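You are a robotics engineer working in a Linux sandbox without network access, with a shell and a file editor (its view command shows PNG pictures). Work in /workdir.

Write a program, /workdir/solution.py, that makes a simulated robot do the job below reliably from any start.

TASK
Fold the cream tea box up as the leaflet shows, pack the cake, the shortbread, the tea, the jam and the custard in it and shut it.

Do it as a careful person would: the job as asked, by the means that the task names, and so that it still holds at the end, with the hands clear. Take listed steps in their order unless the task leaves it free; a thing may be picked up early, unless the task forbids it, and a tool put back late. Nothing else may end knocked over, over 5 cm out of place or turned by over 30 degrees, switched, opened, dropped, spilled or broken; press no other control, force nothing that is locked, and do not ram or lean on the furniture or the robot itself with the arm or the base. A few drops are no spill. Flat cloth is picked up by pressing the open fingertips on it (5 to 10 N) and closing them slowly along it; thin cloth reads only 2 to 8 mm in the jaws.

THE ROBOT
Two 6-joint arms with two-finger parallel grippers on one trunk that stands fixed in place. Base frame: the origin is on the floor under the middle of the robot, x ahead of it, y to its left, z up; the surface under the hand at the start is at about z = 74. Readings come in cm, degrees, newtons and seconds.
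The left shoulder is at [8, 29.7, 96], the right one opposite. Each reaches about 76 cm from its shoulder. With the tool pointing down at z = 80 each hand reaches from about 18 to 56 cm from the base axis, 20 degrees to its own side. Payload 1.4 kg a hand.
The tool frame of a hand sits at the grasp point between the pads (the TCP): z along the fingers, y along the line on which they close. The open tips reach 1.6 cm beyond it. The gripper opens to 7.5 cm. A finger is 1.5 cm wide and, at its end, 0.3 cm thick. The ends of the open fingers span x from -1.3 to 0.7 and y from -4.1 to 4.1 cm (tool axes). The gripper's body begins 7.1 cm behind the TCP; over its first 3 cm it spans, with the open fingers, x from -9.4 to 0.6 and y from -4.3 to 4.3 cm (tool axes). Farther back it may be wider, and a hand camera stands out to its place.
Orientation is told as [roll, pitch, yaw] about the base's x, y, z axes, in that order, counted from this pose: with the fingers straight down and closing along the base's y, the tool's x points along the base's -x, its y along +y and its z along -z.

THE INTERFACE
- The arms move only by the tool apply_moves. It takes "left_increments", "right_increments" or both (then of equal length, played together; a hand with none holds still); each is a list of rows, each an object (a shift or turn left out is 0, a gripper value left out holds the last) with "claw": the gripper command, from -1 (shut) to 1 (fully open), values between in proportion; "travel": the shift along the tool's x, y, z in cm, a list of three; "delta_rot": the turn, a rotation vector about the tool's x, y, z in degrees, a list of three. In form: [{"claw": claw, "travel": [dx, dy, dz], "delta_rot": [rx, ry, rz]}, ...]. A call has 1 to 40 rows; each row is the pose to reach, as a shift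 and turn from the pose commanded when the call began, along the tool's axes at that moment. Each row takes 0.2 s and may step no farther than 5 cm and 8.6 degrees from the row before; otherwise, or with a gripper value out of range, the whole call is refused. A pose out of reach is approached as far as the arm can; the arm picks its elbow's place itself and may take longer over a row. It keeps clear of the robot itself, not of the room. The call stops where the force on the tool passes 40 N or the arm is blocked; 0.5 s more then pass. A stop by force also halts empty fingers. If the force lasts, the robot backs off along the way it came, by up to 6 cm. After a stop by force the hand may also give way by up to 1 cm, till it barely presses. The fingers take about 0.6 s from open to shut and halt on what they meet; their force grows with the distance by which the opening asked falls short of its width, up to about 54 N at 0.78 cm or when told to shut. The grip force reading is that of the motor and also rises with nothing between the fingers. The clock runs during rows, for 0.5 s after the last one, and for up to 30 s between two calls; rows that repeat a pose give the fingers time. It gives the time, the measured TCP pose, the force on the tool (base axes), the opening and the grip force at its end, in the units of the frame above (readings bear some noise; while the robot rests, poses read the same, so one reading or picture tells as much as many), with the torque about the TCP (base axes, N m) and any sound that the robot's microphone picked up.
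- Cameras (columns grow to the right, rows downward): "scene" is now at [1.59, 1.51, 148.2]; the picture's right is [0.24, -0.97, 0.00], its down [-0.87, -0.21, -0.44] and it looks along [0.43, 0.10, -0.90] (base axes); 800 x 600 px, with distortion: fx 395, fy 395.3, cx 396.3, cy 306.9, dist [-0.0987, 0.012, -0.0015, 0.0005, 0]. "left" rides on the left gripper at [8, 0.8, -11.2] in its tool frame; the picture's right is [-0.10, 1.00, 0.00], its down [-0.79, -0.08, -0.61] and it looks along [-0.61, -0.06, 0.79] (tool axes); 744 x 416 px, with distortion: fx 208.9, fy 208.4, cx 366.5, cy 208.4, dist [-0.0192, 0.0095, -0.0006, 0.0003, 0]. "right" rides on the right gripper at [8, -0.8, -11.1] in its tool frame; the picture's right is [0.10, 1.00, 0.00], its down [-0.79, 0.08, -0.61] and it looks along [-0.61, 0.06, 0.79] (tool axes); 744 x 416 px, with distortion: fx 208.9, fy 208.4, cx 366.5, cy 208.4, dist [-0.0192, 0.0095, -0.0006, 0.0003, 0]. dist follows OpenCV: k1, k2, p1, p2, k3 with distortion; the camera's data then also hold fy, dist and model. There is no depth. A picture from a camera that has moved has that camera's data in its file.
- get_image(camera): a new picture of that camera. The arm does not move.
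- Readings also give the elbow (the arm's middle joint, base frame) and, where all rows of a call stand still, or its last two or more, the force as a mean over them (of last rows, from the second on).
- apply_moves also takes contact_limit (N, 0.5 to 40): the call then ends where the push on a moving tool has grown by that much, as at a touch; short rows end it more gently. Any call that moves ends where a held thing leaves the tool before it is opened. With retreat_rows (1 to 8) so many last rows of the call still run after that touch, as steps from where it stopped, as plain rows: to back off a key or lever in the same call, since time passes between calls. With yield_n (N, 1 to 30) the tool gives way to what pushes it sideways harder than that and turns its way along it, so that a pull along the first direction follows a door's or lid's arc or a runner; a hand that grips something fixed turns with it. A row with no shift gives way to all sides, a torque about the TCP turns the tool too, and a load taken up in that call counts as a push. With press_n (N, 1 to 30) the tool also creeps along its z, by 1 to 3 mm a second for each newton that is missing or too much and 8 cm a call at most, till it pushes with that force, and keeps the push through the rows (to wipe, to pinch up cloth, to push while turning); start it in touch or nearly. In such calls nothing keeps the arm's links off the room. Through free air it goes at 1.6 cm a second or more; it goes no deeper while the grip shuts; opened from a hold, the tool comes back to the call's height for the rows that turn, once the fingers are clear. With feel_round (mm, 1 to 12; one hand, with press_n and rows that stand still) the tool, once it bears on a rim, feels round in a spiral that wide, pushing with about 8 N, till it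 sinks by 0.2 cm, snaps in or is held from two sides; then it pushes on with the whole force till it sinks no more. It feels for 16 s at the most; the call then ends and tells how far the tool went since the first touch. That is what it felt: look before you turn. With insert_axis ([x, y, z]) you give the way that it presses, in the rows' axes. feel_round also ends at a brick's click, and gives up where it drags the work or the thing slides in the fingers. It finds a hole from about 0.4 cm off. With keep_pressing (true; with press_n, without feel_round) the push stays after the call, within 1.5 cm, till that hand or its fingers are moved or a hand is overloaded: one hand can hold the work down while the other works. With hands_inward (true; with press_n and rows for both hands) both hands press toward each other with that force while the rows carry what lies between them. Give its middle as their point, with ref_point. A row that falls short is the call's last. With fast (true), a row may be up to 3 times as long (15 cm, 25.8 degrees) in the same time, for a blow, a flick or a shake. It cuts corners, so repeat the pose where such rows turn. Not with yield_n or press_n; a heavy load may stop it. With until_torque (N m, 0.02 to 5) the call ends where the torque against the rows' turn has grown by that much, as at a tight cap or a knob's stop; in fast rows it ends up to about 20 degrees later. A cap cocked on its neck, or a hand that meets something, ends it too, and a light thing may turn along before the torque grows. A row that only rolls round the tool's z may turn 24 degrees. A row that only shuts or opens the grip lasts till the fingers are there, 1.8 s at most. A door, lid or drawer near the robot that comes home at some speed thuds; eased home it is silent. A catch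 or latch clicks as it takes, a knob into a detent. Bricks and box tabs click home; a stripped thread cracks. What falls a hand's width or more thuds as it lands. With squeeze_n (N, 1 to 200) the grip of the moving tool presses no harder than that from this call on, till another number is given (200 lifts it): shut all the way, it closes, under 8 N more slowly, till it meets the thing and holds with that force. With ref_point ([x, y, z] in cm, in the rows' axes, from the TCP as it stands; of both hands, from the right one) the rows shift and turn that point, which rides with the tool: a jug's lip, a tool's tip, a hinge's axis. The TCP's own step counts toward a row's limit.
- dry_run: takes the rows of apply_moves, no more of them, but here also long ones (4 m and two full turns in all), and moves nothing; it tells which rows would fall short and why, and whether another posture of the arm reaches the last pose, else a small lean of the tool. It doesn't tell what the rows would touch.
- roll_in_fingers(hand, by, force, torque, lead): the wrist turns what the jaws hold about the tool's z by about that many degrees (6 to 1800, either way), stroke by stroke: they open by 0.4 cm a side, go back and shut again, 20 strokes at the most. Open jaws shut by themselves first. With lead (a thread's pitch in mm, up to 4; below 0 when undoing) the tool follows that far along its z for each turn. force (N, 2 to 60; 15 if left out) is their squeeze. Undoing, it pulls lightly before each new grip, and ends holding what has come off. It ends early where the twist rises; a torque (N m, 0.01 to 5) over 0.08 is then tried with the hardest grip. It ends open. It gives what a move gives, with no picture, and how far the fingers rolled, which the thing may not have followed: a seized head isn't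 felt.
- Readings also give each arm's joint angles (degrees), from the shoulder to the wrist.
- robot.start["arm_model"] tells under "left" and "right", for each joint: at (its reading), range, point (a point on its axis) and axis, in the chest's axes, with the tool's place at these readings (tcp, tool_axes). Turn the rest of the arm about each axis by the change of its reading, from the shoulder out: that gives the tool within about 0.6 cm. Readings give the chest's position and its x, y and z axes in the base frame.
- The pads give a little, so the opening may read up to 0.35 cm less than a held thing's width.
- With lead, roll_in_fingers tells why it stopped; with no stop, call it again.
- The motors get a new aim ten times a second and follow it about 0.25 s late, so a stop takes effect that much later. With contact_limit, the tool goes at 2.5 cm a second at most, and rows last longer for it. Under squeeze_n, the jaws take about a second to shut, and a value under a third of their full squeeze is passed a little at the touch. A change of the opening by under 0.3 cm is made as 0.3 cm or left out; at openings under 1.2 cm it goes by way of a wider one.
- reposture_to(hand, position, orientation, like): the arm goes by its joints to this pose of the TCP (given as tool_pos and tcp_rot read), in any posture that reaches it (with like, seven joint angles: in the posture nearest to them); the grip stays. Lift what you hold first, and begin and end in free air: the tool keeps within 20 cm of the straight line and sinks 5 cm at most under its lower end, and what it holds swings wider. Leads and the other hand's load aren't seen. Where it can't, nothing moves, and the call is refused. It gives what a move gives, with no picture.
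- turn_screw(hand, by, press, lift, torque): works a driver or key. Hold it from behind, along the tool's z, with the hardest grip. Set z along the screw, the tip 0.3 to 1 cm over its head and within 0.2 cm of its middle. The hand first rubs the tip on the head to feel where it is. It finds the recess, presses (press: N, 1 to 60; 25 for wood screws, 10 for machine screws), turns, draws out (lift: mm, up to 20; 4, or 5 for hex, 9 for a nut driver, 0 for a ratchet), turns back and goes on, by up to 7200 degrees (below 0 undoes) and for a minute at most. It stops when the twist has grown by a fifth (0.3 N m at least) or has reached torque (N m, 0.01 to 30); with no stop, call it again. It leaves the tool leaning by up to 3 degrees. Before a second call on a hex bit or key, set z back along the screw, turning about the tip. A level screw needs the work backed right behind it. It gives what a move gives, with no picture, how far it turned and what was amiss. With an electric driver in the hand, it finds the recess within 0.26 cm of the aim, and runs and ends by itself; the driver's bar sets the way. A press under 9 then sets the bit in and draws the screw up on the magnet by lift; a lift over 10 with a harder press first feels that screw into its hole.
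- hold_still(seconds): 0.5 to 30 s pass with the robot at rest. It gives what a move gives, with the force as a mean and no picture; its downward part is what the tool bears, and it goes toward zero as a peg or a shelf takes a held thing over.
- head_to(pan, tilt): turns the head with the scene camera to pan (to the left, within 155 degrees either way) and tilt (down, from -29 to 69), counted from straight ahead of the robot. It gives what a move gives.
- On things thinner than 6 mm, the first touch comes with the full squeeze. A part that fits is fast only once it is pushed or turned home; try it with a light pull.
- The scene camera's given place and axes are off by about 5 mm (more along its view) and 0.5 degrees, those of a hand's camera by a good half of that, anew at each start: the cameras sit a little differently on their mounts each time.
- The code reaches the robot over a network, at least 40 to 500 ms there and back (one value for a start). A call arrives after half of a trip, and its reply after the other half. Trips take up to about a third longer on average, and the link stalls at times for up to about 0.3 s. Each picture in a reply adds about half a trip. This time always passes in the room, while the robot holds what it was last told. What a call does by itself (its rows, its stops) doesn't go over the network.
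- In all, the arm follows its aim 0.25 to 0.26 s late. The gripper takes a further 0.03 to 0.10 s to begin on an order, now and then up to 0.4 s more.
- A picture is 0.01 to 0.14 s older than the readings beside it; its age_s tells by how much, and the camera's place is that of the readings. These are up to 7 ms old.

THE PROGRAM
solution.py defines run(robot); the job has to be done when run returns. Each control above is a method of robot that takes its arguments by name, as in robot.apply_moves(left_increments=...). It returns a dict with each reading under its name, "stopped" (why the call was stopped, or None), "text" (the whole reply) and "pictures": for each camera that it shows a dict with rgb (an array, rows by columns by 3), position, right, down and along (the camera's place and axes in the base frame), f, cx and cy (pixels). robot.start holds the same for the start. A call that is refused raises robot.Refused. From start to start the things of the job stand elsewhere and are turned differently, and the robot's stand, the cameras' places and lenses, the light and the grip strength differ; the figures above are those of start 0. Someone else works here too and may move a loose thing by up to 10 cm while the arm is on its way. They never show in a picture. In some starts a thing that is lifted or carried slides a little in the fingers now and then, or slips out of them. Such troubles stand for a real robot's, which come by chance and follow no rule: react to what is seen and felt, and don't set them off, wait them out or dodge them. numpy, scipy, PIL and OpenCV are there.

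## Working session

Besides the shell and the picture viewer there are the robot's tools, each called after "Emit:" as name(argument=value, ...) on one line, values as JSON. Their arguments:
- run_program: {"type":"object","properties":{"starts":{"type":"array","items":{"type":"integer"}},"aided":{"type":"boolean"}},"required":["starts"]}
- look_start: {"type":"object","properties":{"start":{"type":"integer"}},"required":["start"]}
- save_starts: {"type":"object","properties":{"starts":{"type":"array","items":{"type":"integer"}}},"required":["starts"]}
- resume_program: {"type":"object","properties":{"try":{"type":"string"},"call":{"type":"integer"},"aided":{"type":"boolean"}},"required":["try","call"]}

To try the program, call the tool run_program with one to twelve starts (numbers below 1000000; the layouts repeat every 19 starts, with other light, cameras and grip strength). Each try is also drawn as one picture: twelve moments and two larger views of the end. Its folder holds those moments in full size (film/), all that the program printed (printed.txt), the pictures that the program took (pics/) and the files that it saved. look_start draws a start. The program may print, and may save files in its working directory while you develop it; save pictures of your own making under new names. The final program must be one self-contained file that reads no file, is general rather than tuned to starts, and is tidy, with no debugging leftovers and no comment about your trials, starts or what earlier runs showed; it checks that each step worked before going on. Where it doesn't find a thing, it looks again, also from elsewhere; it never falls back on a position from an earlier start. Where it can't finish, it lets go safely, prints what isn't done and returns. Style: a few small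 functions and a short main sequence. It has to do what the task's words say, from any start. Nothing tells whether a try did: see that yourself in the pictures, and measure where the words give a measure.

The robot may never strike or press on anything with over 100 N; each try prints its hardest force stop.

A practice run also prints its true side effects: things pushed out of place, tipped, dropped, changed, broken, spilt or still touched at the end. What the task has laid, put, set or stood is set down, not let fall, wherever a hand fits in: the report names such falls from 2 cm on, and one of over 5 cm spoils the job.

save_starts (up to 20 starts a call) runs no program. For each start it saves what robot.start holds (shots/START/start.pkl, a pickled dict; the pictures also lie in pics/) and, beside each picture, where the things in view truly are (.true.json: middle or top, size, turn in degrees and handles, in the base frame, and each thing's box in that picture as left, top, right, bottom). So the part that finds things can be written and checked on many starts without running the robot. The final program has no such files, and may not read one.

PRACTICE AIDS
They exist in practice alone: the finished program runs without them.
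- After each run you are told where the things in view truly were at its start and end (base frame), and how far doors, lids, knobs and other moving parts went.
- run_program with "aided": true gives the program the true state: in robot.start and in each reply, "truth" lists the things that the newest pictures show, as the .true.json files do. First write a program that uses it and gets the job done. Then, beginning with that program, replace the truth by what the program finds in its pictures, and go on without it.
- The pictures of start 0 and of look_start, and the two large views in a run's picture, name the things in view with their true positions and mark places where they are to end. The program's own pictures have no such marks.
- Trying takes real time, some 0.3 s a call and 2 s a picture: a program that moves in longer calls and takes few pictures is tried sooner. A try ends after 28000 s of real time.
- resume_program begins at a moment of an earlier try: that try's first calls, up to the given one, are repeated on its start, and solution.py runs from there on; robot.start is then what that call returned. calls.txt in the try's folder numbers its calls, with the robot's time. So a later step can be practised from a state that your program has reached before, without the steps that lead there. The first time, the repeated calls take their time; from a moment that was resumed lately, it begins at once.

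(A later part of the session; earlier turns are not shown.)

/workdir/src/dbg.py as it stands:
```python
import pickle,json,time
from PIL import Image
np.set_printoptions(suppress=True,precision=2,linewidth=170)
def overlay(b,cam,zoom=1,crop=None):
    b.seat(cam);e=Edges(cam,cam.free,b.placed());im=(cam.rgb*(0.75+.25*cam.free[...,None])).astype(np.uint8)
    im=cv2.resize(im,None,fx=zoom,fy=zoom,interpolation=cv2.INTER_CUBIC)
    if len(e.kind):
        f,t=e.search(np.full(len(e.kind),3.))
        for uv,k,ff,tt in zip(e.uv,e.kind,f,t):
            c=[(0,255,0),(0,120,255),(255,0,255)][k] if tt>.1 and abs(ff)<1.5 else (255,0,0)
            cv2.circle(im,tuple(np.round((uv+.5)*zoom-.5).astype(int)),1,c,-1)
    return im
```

Emit:
resume_program(try="054_start9", call=481, aided=true)

```text
start 9: the program ran to its end; ended at 1036 s after 38 calls; force stops 2, the hardest at 45 N; side effects: none; picture: runs/055_start9/film.png
truly, at the start (base frame, cm): cream tea box middle [39.3, -10.7, 74.1], turned 177.0 degrees; cake middle [24.3, 31.7, 75.2], turned 40.0 degrees; cream tea box inside top [39.3, -10.8, 74.3], turned 177.0 degrees; shortbread middle [30.7, 14.3, 75.0], turned -126.0 degrees; tea middle [47.9, 35.7, 74.9], turned -82.0 degrees; jam middle [53.3, 17.2, 75.0], turned -121.0 degrees; custard middle [43.6, 19.3, 75.2], turned 138.0 degrees; cream tea box right front ear middle [27.6, 0.7, 74.1], turned to -0.0 degrees (shut 90.0, open 0.0); cream tea box right side middle [27.0, -10.0, 74.1], turned to 0.0 degrees (shut 90.0, open 0.0); cream tea box front wall middle [39.9, 0.1, 74.1], turned to -0.0 degrees (shut 90.0, open 0.0); cream tea box wall top middle [40.1, 3.1, 74.1], turned to -0.0 degrees (shut 90.0, open 0.0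); cream tea box right back ear middle [26.4, -20.7, 74.1], turned to 0.0 degrees (shut 90.0, open 0.0); cream tea box inner wall middle [40.2, 6.1, 74.1], turned to -0.0 degrees (shut 90.0, open 0.0); cream tea box back wall middle [38.7, -21.5, 74.1], turned to -0.0 degrees (shut 90.0, open 0.0); cream tea box left front ear middle [52.2, -0.6, 74.1], turned to -0.0 degrees (shut 90.0, open 0.0); cream tea box left side middle [51.6, -11.4, 74.1], turned to 0.0 degrees (shut 90.0, open 0.0)
truly, at the end (base frame, cm): cream tea box middle [38.5, 3.7, 74.1], turned 177.0 degrees; cake middle [41.5, 0.3, 75.5], turned -5.0 degrees; cream tea box inside top [38.5, 3.5, 74.3], turned 177.0 degrees; shortbread middle [33.9, 0.7, 75.3], turned 175.0 degrees; tea middle [38.5, 37.9, 74.9], turned -81.0 degrees; jam middle [38.0, 6.6, 75.3], turned -109.0 degrees; custard middle [42.9, 6.1, 75.5], turned 150.0 degrees; cream tea box right front ear middle [32.2, 11.8, 76.9], turned to 89.6 degrees (shut 90.0, open 0.0); cream tea box lid flap middle [37.7, -13.1, 92.1], turned to 101.5 degrees (shut 90.0, open 0.0); cream tea box wall top middle [38.9, 11.5, 79.5], turned to 86.7 degrees (shut 90.0, open 0.0); cream tea box front wall middle [38.9, 11.8, 76.8], turned to 89.5 degrees (shut 90.0, open 0.0); cream tea box right lid wing middle [28.2, -9.7, 85.9], turned to 76.3 degrees (shut 90.0, open 0.0); cream tea box inner wall middle [38.9, 11.1, 76.9], turned to 92.6 degrees (shut 90.0, open 0.0); cream tea box lid middle [37.8, -11.8, 84.7], turned to 19.1 degrees (shut 90.0, open 0.0)
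truly, parts that move: cream tea box right front ear turns from 90 (shut) to 0 (open) degrees: -0 at the start, -0 to 90.2 on the way, 89.6 at the end; cream tea box right side turns from 90 (shut) to 0 (open) degrees: 0 at the start, 0 to 89.2 on the way, 89.2 at the end; cream tea box front wall turns from 90 (shut) to 0 (open) degrees: -0 at the start, -0 to 90 on the way, 89.5 at the end; cream tea box wall top turns from 90 (shut) to 0 (open) degrees: -0 at the start, -0 to 90.3 on the way, 86.7 at the end; cream tea box right back ear turns from 90 (shut) to 0 (open) degrees: 0 at the start, 0 to 94.3 on the way, 94.3 at the end; cream tea box inner wall turns from 90 (shut) to 0 (open) degrees: -0 at the start, -0 to 92.6 on the way, 92.6 at the end; cream tea box back wall turns from 90 (shut) to 0 (open) degrees: -0 at the start, -0 to 91.1 on the way, 91.1 at the end; cream tea box left front ear turns from 90 (shut) to 0 (open) degrees: -0 at the start, -0 to -0 on the way, -0 at the end
 | 484 [38.  -1.1 -1. ] err [0.6 0.8 0.5] front:90 top:89 inner:90 flap:102 LS:89? LFE:90? LBE:93? LW:76 RS:89 RFE:90 RBE:94? RW:78
stop l aim [-0.   8.8  3.7] tips [0.1 8.6 3.7] F [1.2 0.3 0.6] w 0.0 23.2  | 488
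=== MARK backed | 488 [38.  -1.1 -1. ] err [0.6 0.8 0.5] front:90 top:89 inner:90 flap:102 LS:89 LFE:90? LBE:93? LW:76 RS:89? RFE:90 RBE:94? RW:78
under r aim [  0.  -26.6   1.4] tips [ -0.  -26.7   1.2] F [ 3.6 -2.2 -2.2] w 0.0 39.3  | 492
up r aim [ -0.  -20.7  12.2] tips [  0.5 -20.9  12.2] F [ 4.3 -2.6 -0.5] w 0.0 39.2  | 494 TILT 1 z 74.2 lid:6
up r aim [-0.  -6.1 17.3] tips [ 0.  -5.9 17.6] F [-5.2 -1.3 -0.4] w 0.0 39.6  | 496 [37.9 -0.8 -2. ] err [0.7 0.5 1.5] lid:9
over r aim [-0.  -0.2 14.4] tips [ 0.5 -0.3 14.6] F [-6.3 -2.9  0.4] w 0.0 39.3  | 498 lid:38
over r aim [-0.   1.3 12.7] tips [ 0.4  0.4 14.4] F [-5.9 -8.4  6.4] w 0.0 38.9  | 500 [37.9 -0.5 -2. ] err [0.7 0.2 1.5]
over r aim [-0.   2.2 11.3] tips [ 0.6  1.4 14.3] F [ -3.5 -13.7  16.5] w 0.0 39.2  | 502 [38.2  0.4 -1. ] err [ 0.4 -0.7  0.5]
over r aim [-0.   2.9 10. ] tips [ 0.6  1.5 14.2] F [ -3.  -17.5  22.8] w 0.0 39.4  | 504
over r aim [-0.   3.3  8.8] tips [ 0.5  1.5 13.8] F [ -2.4 -18.6  27. ] w 0.0 39.5  | 506
over r aim [-0.   3.7  7.4] tips [ 0.5  1.5 13.7] F [ -3.  -19.7  31.7] w 0.0 39.8  | 508 top:87 inner:92 RW:77
   !! 509 ['stopped in row 7 (right hand): the force on the tool passed its limit at 42 N (the readings are from after the stop); the commanded pose is now the measured one']
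over r aim [ 0.7  1.1 14.3] tips [ 0.7  1.1 14.3] F [ 0.3 -2.   1.8] w 0.0 0.0  | 510 [38.2  0.6 -1. ] err [ 0.4 -0.9  0.5]
   !! 511 ['stopped in row 8 (right hand): the force on the tool passed its limit at 45 N (the readings are from after the stop); the commanded pose is now the measured one']
over r aim [ 0.6  1.3 14.2] tips [ 0.6  1.3 14.2] F [-0.2 -1.   4.7] w 0.0 0.2  | 512
off r aim [ 0.6  1.3 14.2] tips [ 0.6  1.3 14.1] F [ 2.1 -5.7 10.7] w 0.0 0.1  | 514
 | 517 [38.5  3.7 -3. ] err [ 0.1 -4.   2.5] front:90 top:87 inner:93 back:91? lid:19 flap:102 LS:89? LFE:90? LBE:93? LW:75? RS:89? RFE:90 RBE:94? RW:76
=== MARK shut | 519 [38.5  3.7 -3. ] err [ 0.1 -4.   2.5] front:90 top:87 inner:93 back:91? lid:19 flap:102 LS:89? LFE:90? LBE:93? LW:75? RS:89? RFE:90 RBE:94? RW:76
```

```bash
cd /workdir; ls; wc -l src/*.py ex/*.py; cat build.py; cat pr.sh
```

```text
an1.py
an2.py
an3.py
an4.py
an5.py
an6.py
build.py
col.py
dv.py
ex
fake.py
flat.py
geo0.py
kin.py
lib0.py
lib1.py
lib2.py
lib3.py
m.py
ov.py
pics
pr.sh
runs
sheet.py
shots
solution.py
src
start0
t1.py
t2.py
t3.py
t4.py
t5.py
t6.py
t7.py
t8.py
t9.py
tips0.py
track.log
v
  203 src/a_geo.py
  318 src/b_see.py
  191 src/c_move.py
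   44 src/d_prep.py
   12 src/dbg.py
   97 src/dev.py
  195 src/e_fold.py
  114 src/f_pack.py
    9 ex/e1.py
   11 ex/e10.py
   10 ex/e11.py
    9 ex/e12.py
   10 ex/e13.py
   10 ex/e14.py
   57 ex/e2.py
   20 ex/e3.py
   19 ex/e4.py
   30 ex/e5.py
   23 ex/e6.py
   13 ex/e7.py
   12 ex/e8.py
   14 ex/e9.py
 1421 total
"""build.py EXPERIMENT [RUN MARK]: writes solution.py (and m.py)"""
import sys,glob,base64,zlib,pickle
core=''.join(open(f).read() for f in sorted(glob.glob('src/[a-z]_*.py')))
dev=open('src/dev.py').read()
open('m.py','w').write(core+dev+open('src/dbg.py').read())
if len(sys.argv)>1:
    out=core+dev
    if len(sys.argv)>2:
        d=glob.glob(f'runs/{int(sys.argv[2]):03d}_*')[0];data=open(f'{d}/mark_{sys.argv[3]}.pkl','rb').read()
        out+=f"SAVED={base64.b64encode(zlib.compress(data))!r}\n";print('resume',d,'call',pickle.loads(data)[1])
    open('solution.py','w').write(out+open(f'ex/{sys.argv[1]}.py').read())
#!/bin/bash
d=$(ls -d runs/0* runs/[1-9]* 2>/dev/null | tail -1); [ -n "$1" ] && d=$(ls -d runs/$(printf %03d $1)_*)
sed 's/ tilt 0//; s/  */ /g; s/\[ /[/g; s/ \]/]/g' $d/printed.txt | cut -c1-260
```

```bash
cd /workdir; cat src/a_geo.py src/b_see.py
```

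```text
"""Folds the cream tea box, packs it and shuts it.

Lengths are in cm. The box's own frame has its origin on the table under the middle of the
floor panel, with X toward the box's left side, Y toward its front wall and Z up.
"""
import itertools
from typing import NamedTuple

import cv2
import numpy as np
from scipy.spatial.transform import Rotation

TABLE = 74.0
CARD = 0.3
X_AXIS, Y_AXIS, Z_AXIS = np.eye(3)


class GiveUp(Exception):
    """A step can't be done."""


# ---------------------------------------------------------------- geometry

def unit(v):
    v = np.asarray(v, float)
    return v / np.linalg.norm(v, axis=-1, keepdims=True)


def turn(rotvec):
    """The rotation matrix of a rotation vector in radians."""
    angle = np.sqrt(rotvec[0] ** 2 + rotvec[1] ** 2 + rotvec[2] ** 2)
    if angle < 1e-9:
        return np.eye(3)
    x, y, z = np.asarray(rotvec) / angle
    k = np.array([[0, -z, y], [z, 0, -x], [-y, x, 0]])
    return np.eye(3) + np.sin(angle) * k + (1 - np.cos(angle)) * k @ k


def spin(axis, degrees):
    return turn(np.asarray(axis, float) * np.radians(degrees))


def rotvec_of(matrix):
    return Rotation.from_matrix(matrix).as_rotvec()


def frame(z, x):
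    """Tool axes with the fingers along z and the camera's side as near to x as can be."""
    z = unit(z)
    x = unit(x - z * np.dot(x, z))
    return np.c_[x, np.cross(z, x), z]


def tool_axes(roll_pitch_yaw):
    return Rotation.from_euler('xyz', roll_pitch_yaw, degrees=True).as_matrix() @ np.diag([-1., 1, -1])


class Chain:
    """One arm's kinematics."""
    JOINTS = [0, 1, 3, 4, 5, 6]

    def __init__(self, start, side):
        model, chest = start['arm_model'][side], np.round(start['chest position'], 1)
        self.home = np.radians(model['at'])[self.JOINTS]
        self.low, self.high = np.radians(model['range'])[self.JOINTS].T
        self.points = np.array(model['point'])[self.JOINTS] + chest
        self.axes = unit(np.array(model['axis'])[self.JOINTS])
        self.tcp = np.array(model['tcp']) + chest
        self.tool = Rotation.from_matrix(np.array(model['tool_axes']).T).as_matrix()

    def forward(self, q):
        """The TCP, the tool's axes, and a point on and the axis of each joint."""
        rot, shift, points, axes = np.eye(3), np.zeros(3), [], []
        for point, axis, angle in zip(self.points, self.axes, q - self.home):
            points.append(rot @ point + shift)
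            axes.append(rot @ axis)
            rot = rot @ turn(axis * angle)
            shift = points[-1] - rot @ point
        return rot @ self.tcp + shift, rot @ self.tool, np.array(points), np.array(axes)

    def guess(self, pos, rot):
        """Joint angles from which to seek a pose."""
        out = pos - rot @ [4.4, 0, 18] - self.points[0]
        q = np.r_[np.arctan2(out[1], out[0]) * self.axes[0, 2], np.radians([30, 70, 80, 90, 0])]
        _, tool, _, axes = self.forward(q)
        q[5] = np.arctan2(np.cross(tool[:, 0], rot[:, 0]) @ axes[5], tool[:, 0] @ rot[:, 0])
        return q

    def inverse(self, pos, rot, q, error):
        """The joint angles near q for a pose of the TCP, and by how much they miss it."""
        for _ in range(40):
            tcp, tool, points, axes = self.forward(q)
            miss = np.r_[pos - tcp, 20 * rotvec_of(rot @ tool.T)]
            if np.abs(miss).max() < 0.005:
                break
            jac = np.c_[np.cross(axes, tcp - points), 20 * axes].T
            step = np.linalg.solve(jac.T @ jac + 0.05 * np.eye(6), jac.T @ miss)
            q = np.clip(q + step * min(1, 0.4 / np.abs(step).max()), self.low + error, self.high + error)
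        return q, np.abs(miss).max()


def block(xs, ys, zs):
    return np.array([(x, y, z) for x in xs for y in ys for z in zs], float)


def hand_shape(opening):
    """The corners of the hand's convex parts, in tool axes."""
    parts = []
    for sign in (1, -1):
        blade = np.vstack([block((-0.6, 0.6), (0, 0.3), [1.6]), block((-3.4, 0.6), (0, 1.4), [-1.6]),
                           block((-5.6, 0.6), (0, 2.6), [-3.8]), block((-5.6, 0.6), (0, 3.0), [-5.5])])
        root = np.vstack([block((-9.4, 0.6), (0, 3.6), (-7.1, -5.4)), block([-5.6], (0, 2.6), [-3.8])])
        parts += [(part + [0, opening / 2, 0]) * [1, sign, 1] for part in (blade, root)]
    return parts + [block((-9.4, 0.6), (-4.3, 4.3), (-10.1, -7.1)), block((-7.6, -1.4), (-3, 3), (-20, -10.1)),
                    block((-1.4, 10), (-2.2, 2.2), (-14.2, -10.6))]


# ---------------------------------------------------------------- the blank

def both_halves(half):
    return half + [(-x, y) for x, y in half[::-1]]


def blank_panels():
    """For each panel: its parent, a point on its crease, the way out from there, its outline."""
    panels = {
        'floor': (None, (0, 0), (0, 0), both_halves([(9.65, -8.15), (9.65, 8.15)])),
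        'front': ('floor', (0, 8.15), (0, 1), both_halves([(9.65, 8.15), (9.7, 13.46)])),
        'top': ('front', (0, 13.46), (0, 1), both_halves([(9.4, 13.46), (9.4, 14.13)])),
        'inner': ('top', (0, 14.13), (0, 1), both_halves(
            [(9.35, 14.13), (9.1, 19.1), (6.9, 19.1), (6.8, 19.4), (3.6, 19.4), (3.5, 19.1)])),
        'back': ('floor', (0, -8.15), (0, -1), both_halves([(9.6, -8.15), (9.6, -13.46)])),
        'lid': ('back', (0, -13.46), (0, -1), both_halves([(9.2, -13.46), (9.2, -28.76)])),
        'flap': ('lid', (0, -28.76), (0, -1), both_halves([(8.75, -28.76), (7.55, -33.25)]))}
    side = [(9.65, -7.82), (14.97, -7.82), (14.97, 7.82), (9.65, 7.82)]
    ear = [(9.95, 7.82), (14.8, 7.82), (14.8, 11.9), (13.75, 13.65), (9.95, 13.65)]
    wing = [(9.2, -14.1), (10.2, -14.4), (11.2, -15.2), (12.4, -16.7), (13.7, -19.1), (13.7, -26.4), (9.2, -28.1)]
    for s, name in ((1, 'left'), (-1, 'right')):
        panels[name + ' side'] = ('floor', (s * 9.65, 0), (s, 0), np.array(side) * [s, 1])
        panels[name + ' front ear'] = (name + ' side', (0, 7.82), (0, 1), np.array(ear) * [s, 1])
        panels[name + ' back ear'] = (name + ' side', (0, -7.82), (0, -1), np.array(ear) * [s, -1])
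        panels[name + ' wing'] = ('lid', (s * 9.2, 0), (s, 0), np.array(wing) * [s, 1])
    return panels


class Blank:
    """The card as hinged panels, with the edges and lines that a camera can see on it."""
    PANELS = blank_panels()
    NAMES = list(PANELS)
    SCALE, CORNER = 20, np.array([-18, -36])

    def __init__(self):
        self.labels = np.full((58 * self.SCALE, 36 * self.SCALE), -1, np.int16)
        self.moved_by = np.eye(len(self.NAMES), dtype=bool)
        edges = []
        lines = [(0, (s * 3.7, 7.45), (s * 7.0, 7.45)) for s in (1, -1)]
        for i, (parent, point, out, outline) in enumerate(self.PANELS.values()):
            outline = np.array(outline, float)
            cv2.fillPoly(self.labels, [np.int32((outline - self.CORNER) * self.SCALE)], i)
            edges += [(i, a, b) for a, b in zip(outline, np.roll(outline, -1, 0))]
            if parent:
                self.moved_by[i] |= self.moved_by[self.NAMES.index(parent)]
                if self.NAMES[i] not in ('top', 'inner'):
                    lines.append((i, *outline[np.abs((outline - point) @ out) < 0.01]))
        samples = [(i, is_line, *point, *unit(np.subtract(b, a)))
                   for is_line, group in enumerate((edges, lines)) for i, a, b in group
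                   for point in self.along(np.array(a), np.array(b))]
        samples = np.array(samples)
        self.panel, self.is_line = samples[:, 0].astype(int), samples[:, 1] > 0
        self.point, self.tangent = (np.c_[samples[:, k:k + 2], np.zeros(len(samples))] for k in (2, 4))

    @staticmethod
    def along(a, b):
        count = int(np.linalg.norm(b - a) / 0.7)
        return [a + (b - a) * (k + 0.5) / count for k in range(count)]

    def place(self, pose, angles):
        """Each panel's rotation and shift from the flat drawing, and its crease's point and axis."""
        rots, shifts = [turn(Z_AXIS * pose[2])], [np.array([pose[0], pose[1], TABLE + CARD / 2])]
        pivots, axes = [shifts[0]], [Z_AXIS]
        for (parent, point, out, _), angle in zip(list(self.PANELS.values())[1:], angles):
            k, point, axis = self.NAMES.index(parent), np.array([*point, 0]), np.array([out[1], -out[0], 0])
            pivots.append(rots[k] @ point + shifts[k])
            axes.append(rots[k] @ axis)
            rots.append(rots[k] @ turn(axis * angle))
            shifts.append(pivots[-1] - rots[-1] @ point)
        return np.array(rots), np.array(shifts), np.array(pivots), np.array(axes)

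    def label_at(self, flat):
        cells = np.clip((flat - self.CORNER) * self.SCALE, 0, np.array(self.labels.shape[::-1]) - 1).astype(int)
        return self.labels[cells[..., 1], cells[..., 0]]

    def cast(self, rots, shifts, eye, rays):
        """The first panel on each ray (-1 for none), and how far away it is."""
        starts = np.einsum('pji,pj->pi', rots, eye - shifts)[:, None]
        rays = rays @ rots
        far = -starts[..., 2] / np.where(np.abs(rays[..., 2]) < 1e-6, 1e-6, rays[..., 2])
        labels = self.label_at(starts[..., :2] + rays[..., :2] * far[..., None])
        far[(labels != np.arange(len(rots))[:, None]) | (far < 0)] = np.inf
        return np.where(np.isfinite(far.min(0)), far.argmin(0), -1), far.min(0)


BLANK = Blank()


# ---------------------------------------------------------------- cameras

class Camera:
    """A picture with its camera's lens and place."""

    def __init__(self, picture):
        self.rgb = picture['rgb']
        self.smooth = cv2.GaussianBlur(self.rgb.astype(np.float32), (0, 0), 0.6) + 4
        self.lens = np.array([[picture['f'], 0, picture['cx']], [0, picture['fy'], picture['cy']], [0, 0, 1]])
        self.dist = np.array(picture['dist'], float)
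        self.eye = np.array(picture['position'], float)
        self.rot = Rotation.from_matrix(np.c_[picture['right'], picture['down'], picture['along']]).as_matrix()

    def project(self, points):
        """Pixels of points; those far outside the view get -1000."""
        local = (points - self.eye) @ self.rot
        x, y = (local[..., k] / np.maximum(local[..., 2], 0.01) for k in (0, 1))
        (k1, k2, p1, p2, _), r2 = self.dist, x * x + y * y
        gain = 1 + k1 * r2 + k2 * r2 * r2
        uv = np.stack([x * gain + 2 * p1 * x * y + p2 * (r2 + 2 * x * x),
                       y * gain + 2 * p2 * x * y + p1 * (r2 + 2 * y * y)], -1)
        uv = uv * np.diag(self.lens)[:2] + self.lens[:2, 2]
        return np.where((r2 < 1.5 * (self.lens[0, 2] ** 2 + self.lens[1, 2] ** 2) / self.lens[0, 0] ** 2)[..., None],
                        uv, -1000)

    def rays(self, uv):
        flat = cv2.undistortPoints(np.asarray(uv, float).reshape(-1, 1, 2), self.lens, self.dist)[:, 0]
        return unit(np.c_[flat, np.ones(len(flat))]) @ self.rot.T

    def sample(self, image, uv, outside=0):
        uv = uv.astype(np.float32)
        return cv2.remap(image, uv[..., 0], uv[..., 1], cv2.INTER_LINEAR, borderValue=(outside,) * 3)

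    def outline(self, corners):
        """The convex hull in the picture of the part of a convex body that is in view."""
        middle = corners.mean(0)
        points = np.vstack([corners + (other - corners) * k for other in (middle, corners[::-1]) for k in (0, .25, .5)])
        uv = self.project(points)
        uv = uv[uv[:, 0] > -999]
        return cv2.convexHull(np.int32(uv)) if len(uv) > 2 else None


def window_mean(values, low, high):
    """Along axis 1, for each index, the mean of the values from low to high after it."""
    sums = np.cumsum(values, 1)
    index = np.arange(values.shape[1])
    last = values.shape[1] - 1
    return (sums[:, np.clip(index + high, 0, last)] - sums[:, np.clip(index + low - 1, 0, last)]) / (high - low + 1)


class Edges:
    """The box's edges as one camera should see them, and where they are found in its picture."""
    OUTLINE, FOLD, LINE = range(3)

    def __init__(self, camera, free, placed):
        self.camera, self.free = camera, free
        rots, shifts = placed[:2]
        rot = rots[BLANK.panel]
        points = np.einsum('nij,nj->ni', rot, BLANK.point) + shifts[BLANK.panel]
        tangent, normal = np.einsum('nij,nj->ni', rot, BLANK.tangent), rot[:, :, 2]
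        sight, distance = unit(points - camera.eye), np.linalg.norm(points - camera.eye, axis=1)
        across = unit(np.cross(sight, tangent))
        aside = across * (3 * distance / camera.lens[0, 0] + 0.1)[:, None]
        (left, left_far), (right, right_far), (_, far) = (
            BLANK.cast(rots, shifts, camera.eye, unit(points + k * aside - camera.eye)) for k in (-1, 1, 0))
        flip = (right == BLANK.panel) & (left != BLANK.panel) | (left < 0)
        across[flip] *= -1
        inside, outside = np.where(flip, right, left), np.where(flip, left, right)
        bend = np.abs((rots[inside, :, 2] * rots[outside, :, 2]).sum(1))
        facing = -(sight * normal).sum(1)
        self.kind = np.where(BLANK.is_line, self.LINE, np.where(outside < 0, self.OUTLINE, self.FOLD))
        good = np.choose(self.kind, [inside >= 0, bend < 0.85, (outside >= 0) & (bend > 0.97) & (facing > 0.3)])
        good &= (far > distance - 0.5) & (np.minimum(left_far, right_far) > distance - 2.5)
        face = np.choose(self.kind, [np.sign((across * normal).sum(1)), np.sign(facing), np.sign(facing)])
        points = points + normal * face[:, None] * CARD / 2
        uv = camera.project(points)
        along = camera.project(points + 0.01 * tangent) - uv
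        good &= (camera.sample(free, uv[None])[0] > 0.99) & (np.linalg.norm(along, axis=1) > 0.01)
        self.kind, self.panel, self.points, self.uv = self.kind[good], BLANK.panel[good], points[good], uv[good]
        self.along = along[good] * 100
        self.normal = unit(self.along[:, ::-1] * [1, -1])
        slopes = np.stack([((camera.project(self.points + 0.01 * axis) - self.uv) * self.normal).sum(1) * 100
                           for axis in np.eye(3)], 1)
        sign = np.sign((slopes * across[good]).sum(1))[:, None]
        self.normal, self.slopes = self.normal * sign, slopes * sign
        self.scale = np.linalg.norm(np.cross(self.slopes, normal[good]), axis=1)

    def scores(self, reach):
        """Offsets across each edge in pixels, and how well the picture shows that edge there."""
        offsets = np.arange(-reach - 7, reach + 7.1, 0.5)
        uv = self.uv[:, None] + offsets[None, :, None] * self.normal[:, None]
        colour = sum(self.camera.sample(self.camera.smooth, uv + k * self.along[:, None], 1)
                     for k in (-0.2, 0, 0.2)) / 3
        free = self.camera.sample(self.free, uv)
        light, tint = colour[..., 2], np.log(colour[..., 0] / colour[..., 2])
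        before, after = window_mean(light, -4, -1), window_mean(light, 1, 4)
        step = (before - after) / np.maximum(window_mean(light, -8, 8), 5)
        wood = window_mean(tint, 2, 6) - window_mean(tint, -6, -2)
        outline = step * np.clip(wood / 0.2, 0.15, 1) / 0.25
        valleys = []
        for half in (2, 4):
            core = np.maximum(window_mean(light, -half // 2, half // 2), 5)
            sides = np.stack([window_mean(light, -3 * half, -2 * half), window_mean(light, 2 * half, 3 * half)])
            valleys.append((0.7 * sides.min(0) + 0.3 * sides.max(0)) / core - 1)
        line = np.where(self.scale[:, None] > 9, valleys[1], valleys[0]) / 0.03
        score = np.choose(self.kind[:, None], [outline, np.abs(step) / 0.08, line])
        score[window_mean(free, -6, 6) < 0.99] = 0
        return offsets[14:-14], score[:, 14:-14]

    def search(self, reach):
        """For each edge its offset in pixels, found within its own reach, and the trust in that."""
        offsets, score = self.scores(int(reach.max()) + 1)
        peak = (score >= np.roll(score, 1, 1)) & (score >= np.roll(score, -1, 1))
        peak &= np.abs(offsets) <= reach[:, None]
        merit = peak * np.minimum(score, 3 + 0.05 * score) * np.exp(-(offsets / reach[:, None]) ** 2)
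        rows, best = np.arange(len(score)), np.clip(merit.argmax(1), 1, len(offsets) - 2)
        low, mid, high = (score[rows, best + k] for k in (-1, 0, 1))
        found = offsets[best] + 0.25 * np.clip((high - low) / np.maximum(2 * mid - low - high, 1e-6), -1, 1)
        trust = np.clip(mid - 0.6, 0, 1) * peak[rows, best] * np.choose(self.kind, [1, 0.25, 0.4])
        return found, trust * ((self.kind == self.OUTLINE) | (reach < 12))


# ---------------------------------------------------------------- what is known of the scene

class Belief:
    """A Kalman filter over the box's place, its creases, the cameras' mounts and the joints' errors."""
    POSE, ANGLES, HEAD = slice(0, 3), slice(3, 17), slice(17, 23)
    MOUNT = {'left': slice(23, 29), 'right': slice(29, 35)}
    OFFSET = {'left': slice(35, 41), 'right': slice(41, 47)}
    PLAY = {'left': slice(47, 53), 'right': slice(53, 59)}
    PLAY_SPREAD = np.radians([0.15, 0.15, 0.2, 0.4, 0.4, 0.4])

    def __init__(self, start):
        self.chains = {side: Chain(start, side) for side in ('left', 'right')}
        self.x = np.zeros(59)
        spread = np.r_[20, 20, 1, [0.003] * 14, 0.5, 0.5, 0.8, [0.009] * 3, [0.3, 0.3, 0.5, .005, .005, .005] * 2,
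                       np.radians([1.2, 1.2, 1.5, 2.5, 2.5, 2] * 2), self.PLAY_SPREAD, self.PLAY_SPREAD]
        self.cov = np.diag(spread ** 2)
        self.readings, self.joints = start, {}
        self.note(start)

    def note(self, reply):
        """Takes in new readings. What was known of a joint's play fades as that joint turns."""
        self.readings = reply
        for side in self.chains:
            q = np.radians(reply[side + '_joint angles'])[Chain.JOINTS]
            keep = np.exp(-np.linalg.norm(q - self.joints.get(side, q)) / 0.6)
            part, self.joints[side] = self.PLAY[side], q
            self.x[part] *= keep
            self.cov[part] *= keep
            self.cov[:, part] *= keep
            self.cov[part, part] += np.diag(self.PLAY_SPREAD ** 2 * (1 - keep ** 2))

    def loosen(self, index, spread):
        index = np.arange(len(self.x))[index]
        self.cov[index, index] += np.square(spread)

    def joint_error(self, side):
        return self.x[self.OFFSET[side]] + self.x[self.PLAY[side]]

    def arm(self, side):
        return self.chains[side].forward(self.joints[side] + self.joint_error(side))

    def placed(self):
        return BLANK.place(self.x[self.POSE], self.x[self.ANGLES])

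    def box(self):
        """The box frame's origin and axes."""
        return np.array([self.x[0], self.x[1], TABLE]), turn(Z_AXIS * self.x[2])

    def angle(self, name):
        return np.degrees(self.x[2 + BLANK.NAMES.index(name)])

    def expect(self, name, degrees, spread):
        k = 2 + BLANK.NAMES.index(name)
        self.x[k], self.cov[k], self.cov[:, k] = np.radians(degrees), 0, 0
        self.cov[k, k] = np.radians(spread) ** 2

    def view(self, name, picture):
        """The camera of a picture, put where it is believed to be, with a mask of what the arms leave free."""
        camera = Camera(picture)
        camera.name, camera.told = name, (camera.eye, camera.rot)
        if name != 'scene':
            tcp, tool = np.array(self.readings[name + '_tool_pos']), tool_axes(self.readings[name + '_tcp_rot'])
            camera.told = tool.T @ (camera.eye - tcp), tool.T @ camera.rot
        self.seat(camera)
        covered = np.zeros(camera.rgb.shape[:2], np.uint8)
        for side in self.chains:
            tcp, tool, joints, _ = self.arm(side)
            parts = [part @ tool.T + tcp for part in hand_shape(self.readings[side + '_opening'])]
            if side == name:
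                parts.pop()
            else:
                ball = 4.6 * unit(block(*[(-1, 1)] * 3))
                ball = np.vstack([ball, 4.6 * np.eye(3), -4.6 * np.eye(3)]) * 1.2
                parts += [np.vstack([joints[a] + ball, joints[b] + ball]) for a, b in ((1, 2), (2, 3), (3, 4), (4, 5))]
            for hull in map(camera.outline, parts):
                if hull is not None:
                    cv2.fillConvexPoly(covered, hull, 1)
        camera.free = 1 - cv2.dilate(covered, np.ones((5, 5), np.uint8)).astype(np.float32)
        return camera

    def seat(self, camera):
        eye, rot = camera.told
        mount = self.x[self.HEAD if camera.name == 'scene' else self.MOUNT[camera.name]]
        camera.eye, camera.rot = eye + rot @ mount[:3], rot @ turn(mount[3:])
        if camera.name != 'scene':
            tcp, tool = self.arm(camera.name)[:2]
            camera.eye, camera.rot = tcp + tool @ camera.eye, tool @ camera.rot

    def camera_jacobian(self, camera, points, slopes):
        """How fixed points' places in the picture (along the slopes) change with the state."""
        jac = np.zeros((len(points), len(self.x)))
        mount = self.HEAD if camera.name == 'scene' else self.MOUNT[camera.name]
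        jac[:, mount] = -np.c_[slopes @ camera.rot, np.cross(points - camera.eye, slopes) @ camera.rot]
        if camera.name != 'scene':
            _, _, joints, axes = self.arm(camera.name)
            about = -(np.cross(points[:, None] - joints, slopes[:, None]) * axes).sum(2)
            jac[:, self.OFFSET[camera.name]] = jac[:, self.PLAY[camera.name]] = about
        return jac

    def edge_jacobian(self, edges, placed):
        jac = self.camera_jacobian(edges.camera, edges.points, edges.slopes)
        about = (np.cross(edges.points[:, None] - placed[2], edges.slopes[:, None]) * placed[3]).sum(2)
        jac[:, :2], jac[:, 2:17] = edges.slopes[:, :2], about * BLANK.moved_by[edges.panel]
        return jac

    def fit(self, cameras):
        """Fits the state to pictures. Returns the share of the box's outline that was found."""
        prior, information, cov = self.x.copy(), np.linalg.inv(self.cov), self.cov
        for shrink in (1, 0.8, 0.5, 0.3, 0.15, 0.07, 0):
            placed, rows = self.placed(), []
            for camera in cameras:
                self.seat(camera)
                edges = Edges(camera, camera.free, placed)
                if len(edges.kind):
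                    jac = self.edge_jacobian(edges, placed)
                    reach = 3 + shrink * np.minimum(2.5 * np.sqrt(((jac @ self.cov) * jac).sum(1)), 40)
                    rows.append((jac, reach, *edges.search(reach), edges.kind))
            if not rows:
                return 0
            jac, reach, found, trust, kind = (np.concatenate(part) for part in zip(*rows))
            step = np.zeros(len(prior))
            for width in (2, 1, 0.5, 0.3, 0.2, 0.2):
                weight = trust / (1 + ((found - jac @ step) / (width * reach + 0.3)) ** 2) ** 2 / 1.2 ** 2
                cov = np.linalg.inv(information + jac.T @ (jac * weight[:, None]))
                step = cov @ (jac.T @ (weight * found) - information @ (self.x - prior))
            self.x += step
        self.cov = (cov + cov.T) / 2
        for camera in cameras:
            self.seat(camera)
        hit = (trust > 0.3) & (np.abs(found - jac @ step) < 1.5)
        return hit[kind == Edges.OUTLINE].mean() if (kind == Edges.OUTLINE).any() else 0

    def fit_fingertips(self, camera):
        """Fits a hand camera's mount to where it sees its own open fingertips against the card."""
        tcp, tool = self.arm(camera.name)[:2]
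        for sign in (1, -1):
            self.seat(camera)
            point = tcp + tool @ (FINGERTIP_MARK * [1, sign, 1])
            uv = camera.project(point)
            seen = fingertip_pixel(camera, uv)
            if seen is None:
                continue
            slopes = np.stack([camera.project(point + 0.01 * axis) - uv for axis in np.eye(3)], 1) * 100
            jac = self.camera_jacobian(camera, np.array([point, point]), slopes)
            jac[:, self.OFFSET[camera.name]] = jac[:, self.PLAY[camera.name]] = 0
            gain = self.cov @ jac.T @ np.linalg.inv(jac @ self.cov @ jac.T + 0.6 ** 2 * np.eye(2))
            self.x += gain @ (seen - uv)
            self.cov = self.cov - gain @ jac @ self.cov


FINGERTIP_MARK = np.array([0.45, 3.93, 1.35])


def fingertip_pixel(camera, near):
    """The middle of the last 20 square pixels of a dark fingertip, if it stands against an even, light ground."""
    u, v = np.round(near).astype(int)
    patch = camera.smooth[v - 18:v + 19, u - 20:u + 21, 1]
    dark, ground = np.percentile(patch, 3), np.median(patch[:20])
    if np.percentile(patch[:6], 5) < max(2 * dark, 0.8 * ground):
        return None
    cover = np.clip(((ground - patch) / (ground - dark) - 0.3) / 0.4, 0, 1)
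    blobs = cv2.connectedComponents((cover > 0).astype(np.uint8))[1]
    cover *= blobs == blobs[-1, patch[-1].argmin()]
    area = cover.sum(1)
    cover *= np.clip((20 - np.cumsum(area) + area) / np.maximum(area, 1e-6), 0, 1)[:, None]
    rows, columns = np.mgrid[v - 18:v + 19, u - 20:u + 21]
    return np.array([(cover * columns).sum(), (cover * rows).sum()]) / cover.sum()


def table_map(camera, image, cell, height=TABLE + CARD):
    """A picture redrawn from above: rows run along the base's x from 0, columns along its y from -70."""
    x, y = np.mgrid[0:90:cell, -70:70:cell]
    return camera.sample(image, camera.project(np.stack([x, y, np.full(x.shape, height)], -1)))


def find_blank(camera):
    """The flat blank's place and turn, and how well it matches (up to 1)."""
    cell = 0.5
    colour, free = table_map(camera, camera.smooth, cell) + 1, table_map(camera, camera.free, cell)
    tint, light = np.log(colour[..., 0] / colour[..., 2]), np.log(colour[..., 2])
    brown = np.percentile(tint[free > 0.5], 88)
    dark = np.median(light[(tint > brown - 0.15) & (free > 0.5)])
    wood, card = tint > brown - 0.3, (tint < brown - 0.4) & (light > dark + 0.6)
    evidence = np.pad((card * 1.0 - wood) * free, 72).astype(np.float32)
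    offsets, best = np.stack(np.mgrid[-72:73, -72:73], -1) * cell, (0, None)
    for degrees in range(-180, 180, 3):
        shape = (BLANK.label_at(offsets @ spin(Z_AXIS, degrees)[:2, :2]) >= 0).astype(np.uint8)
        rim, core = (op(shape, np.ones((7, 7), np.uint8)) for op in (cv2.dilate, cv2.erode))
        pattern = (2.0 * shape - rim - 0.8 * core).astype(np.float32)
        match = cv2.matchTemplate(evidence, pattern, cv2.TM_CCORR) / np.abs(pattern).sum()
        row, column = np.unravel_index(match.argmax(), match.shape)
        if match.max() > best[0]:
            best = match.max(), np.array([row * cell, column * cell - 70, np.radians(degrees)])
    return best[::-1]
```

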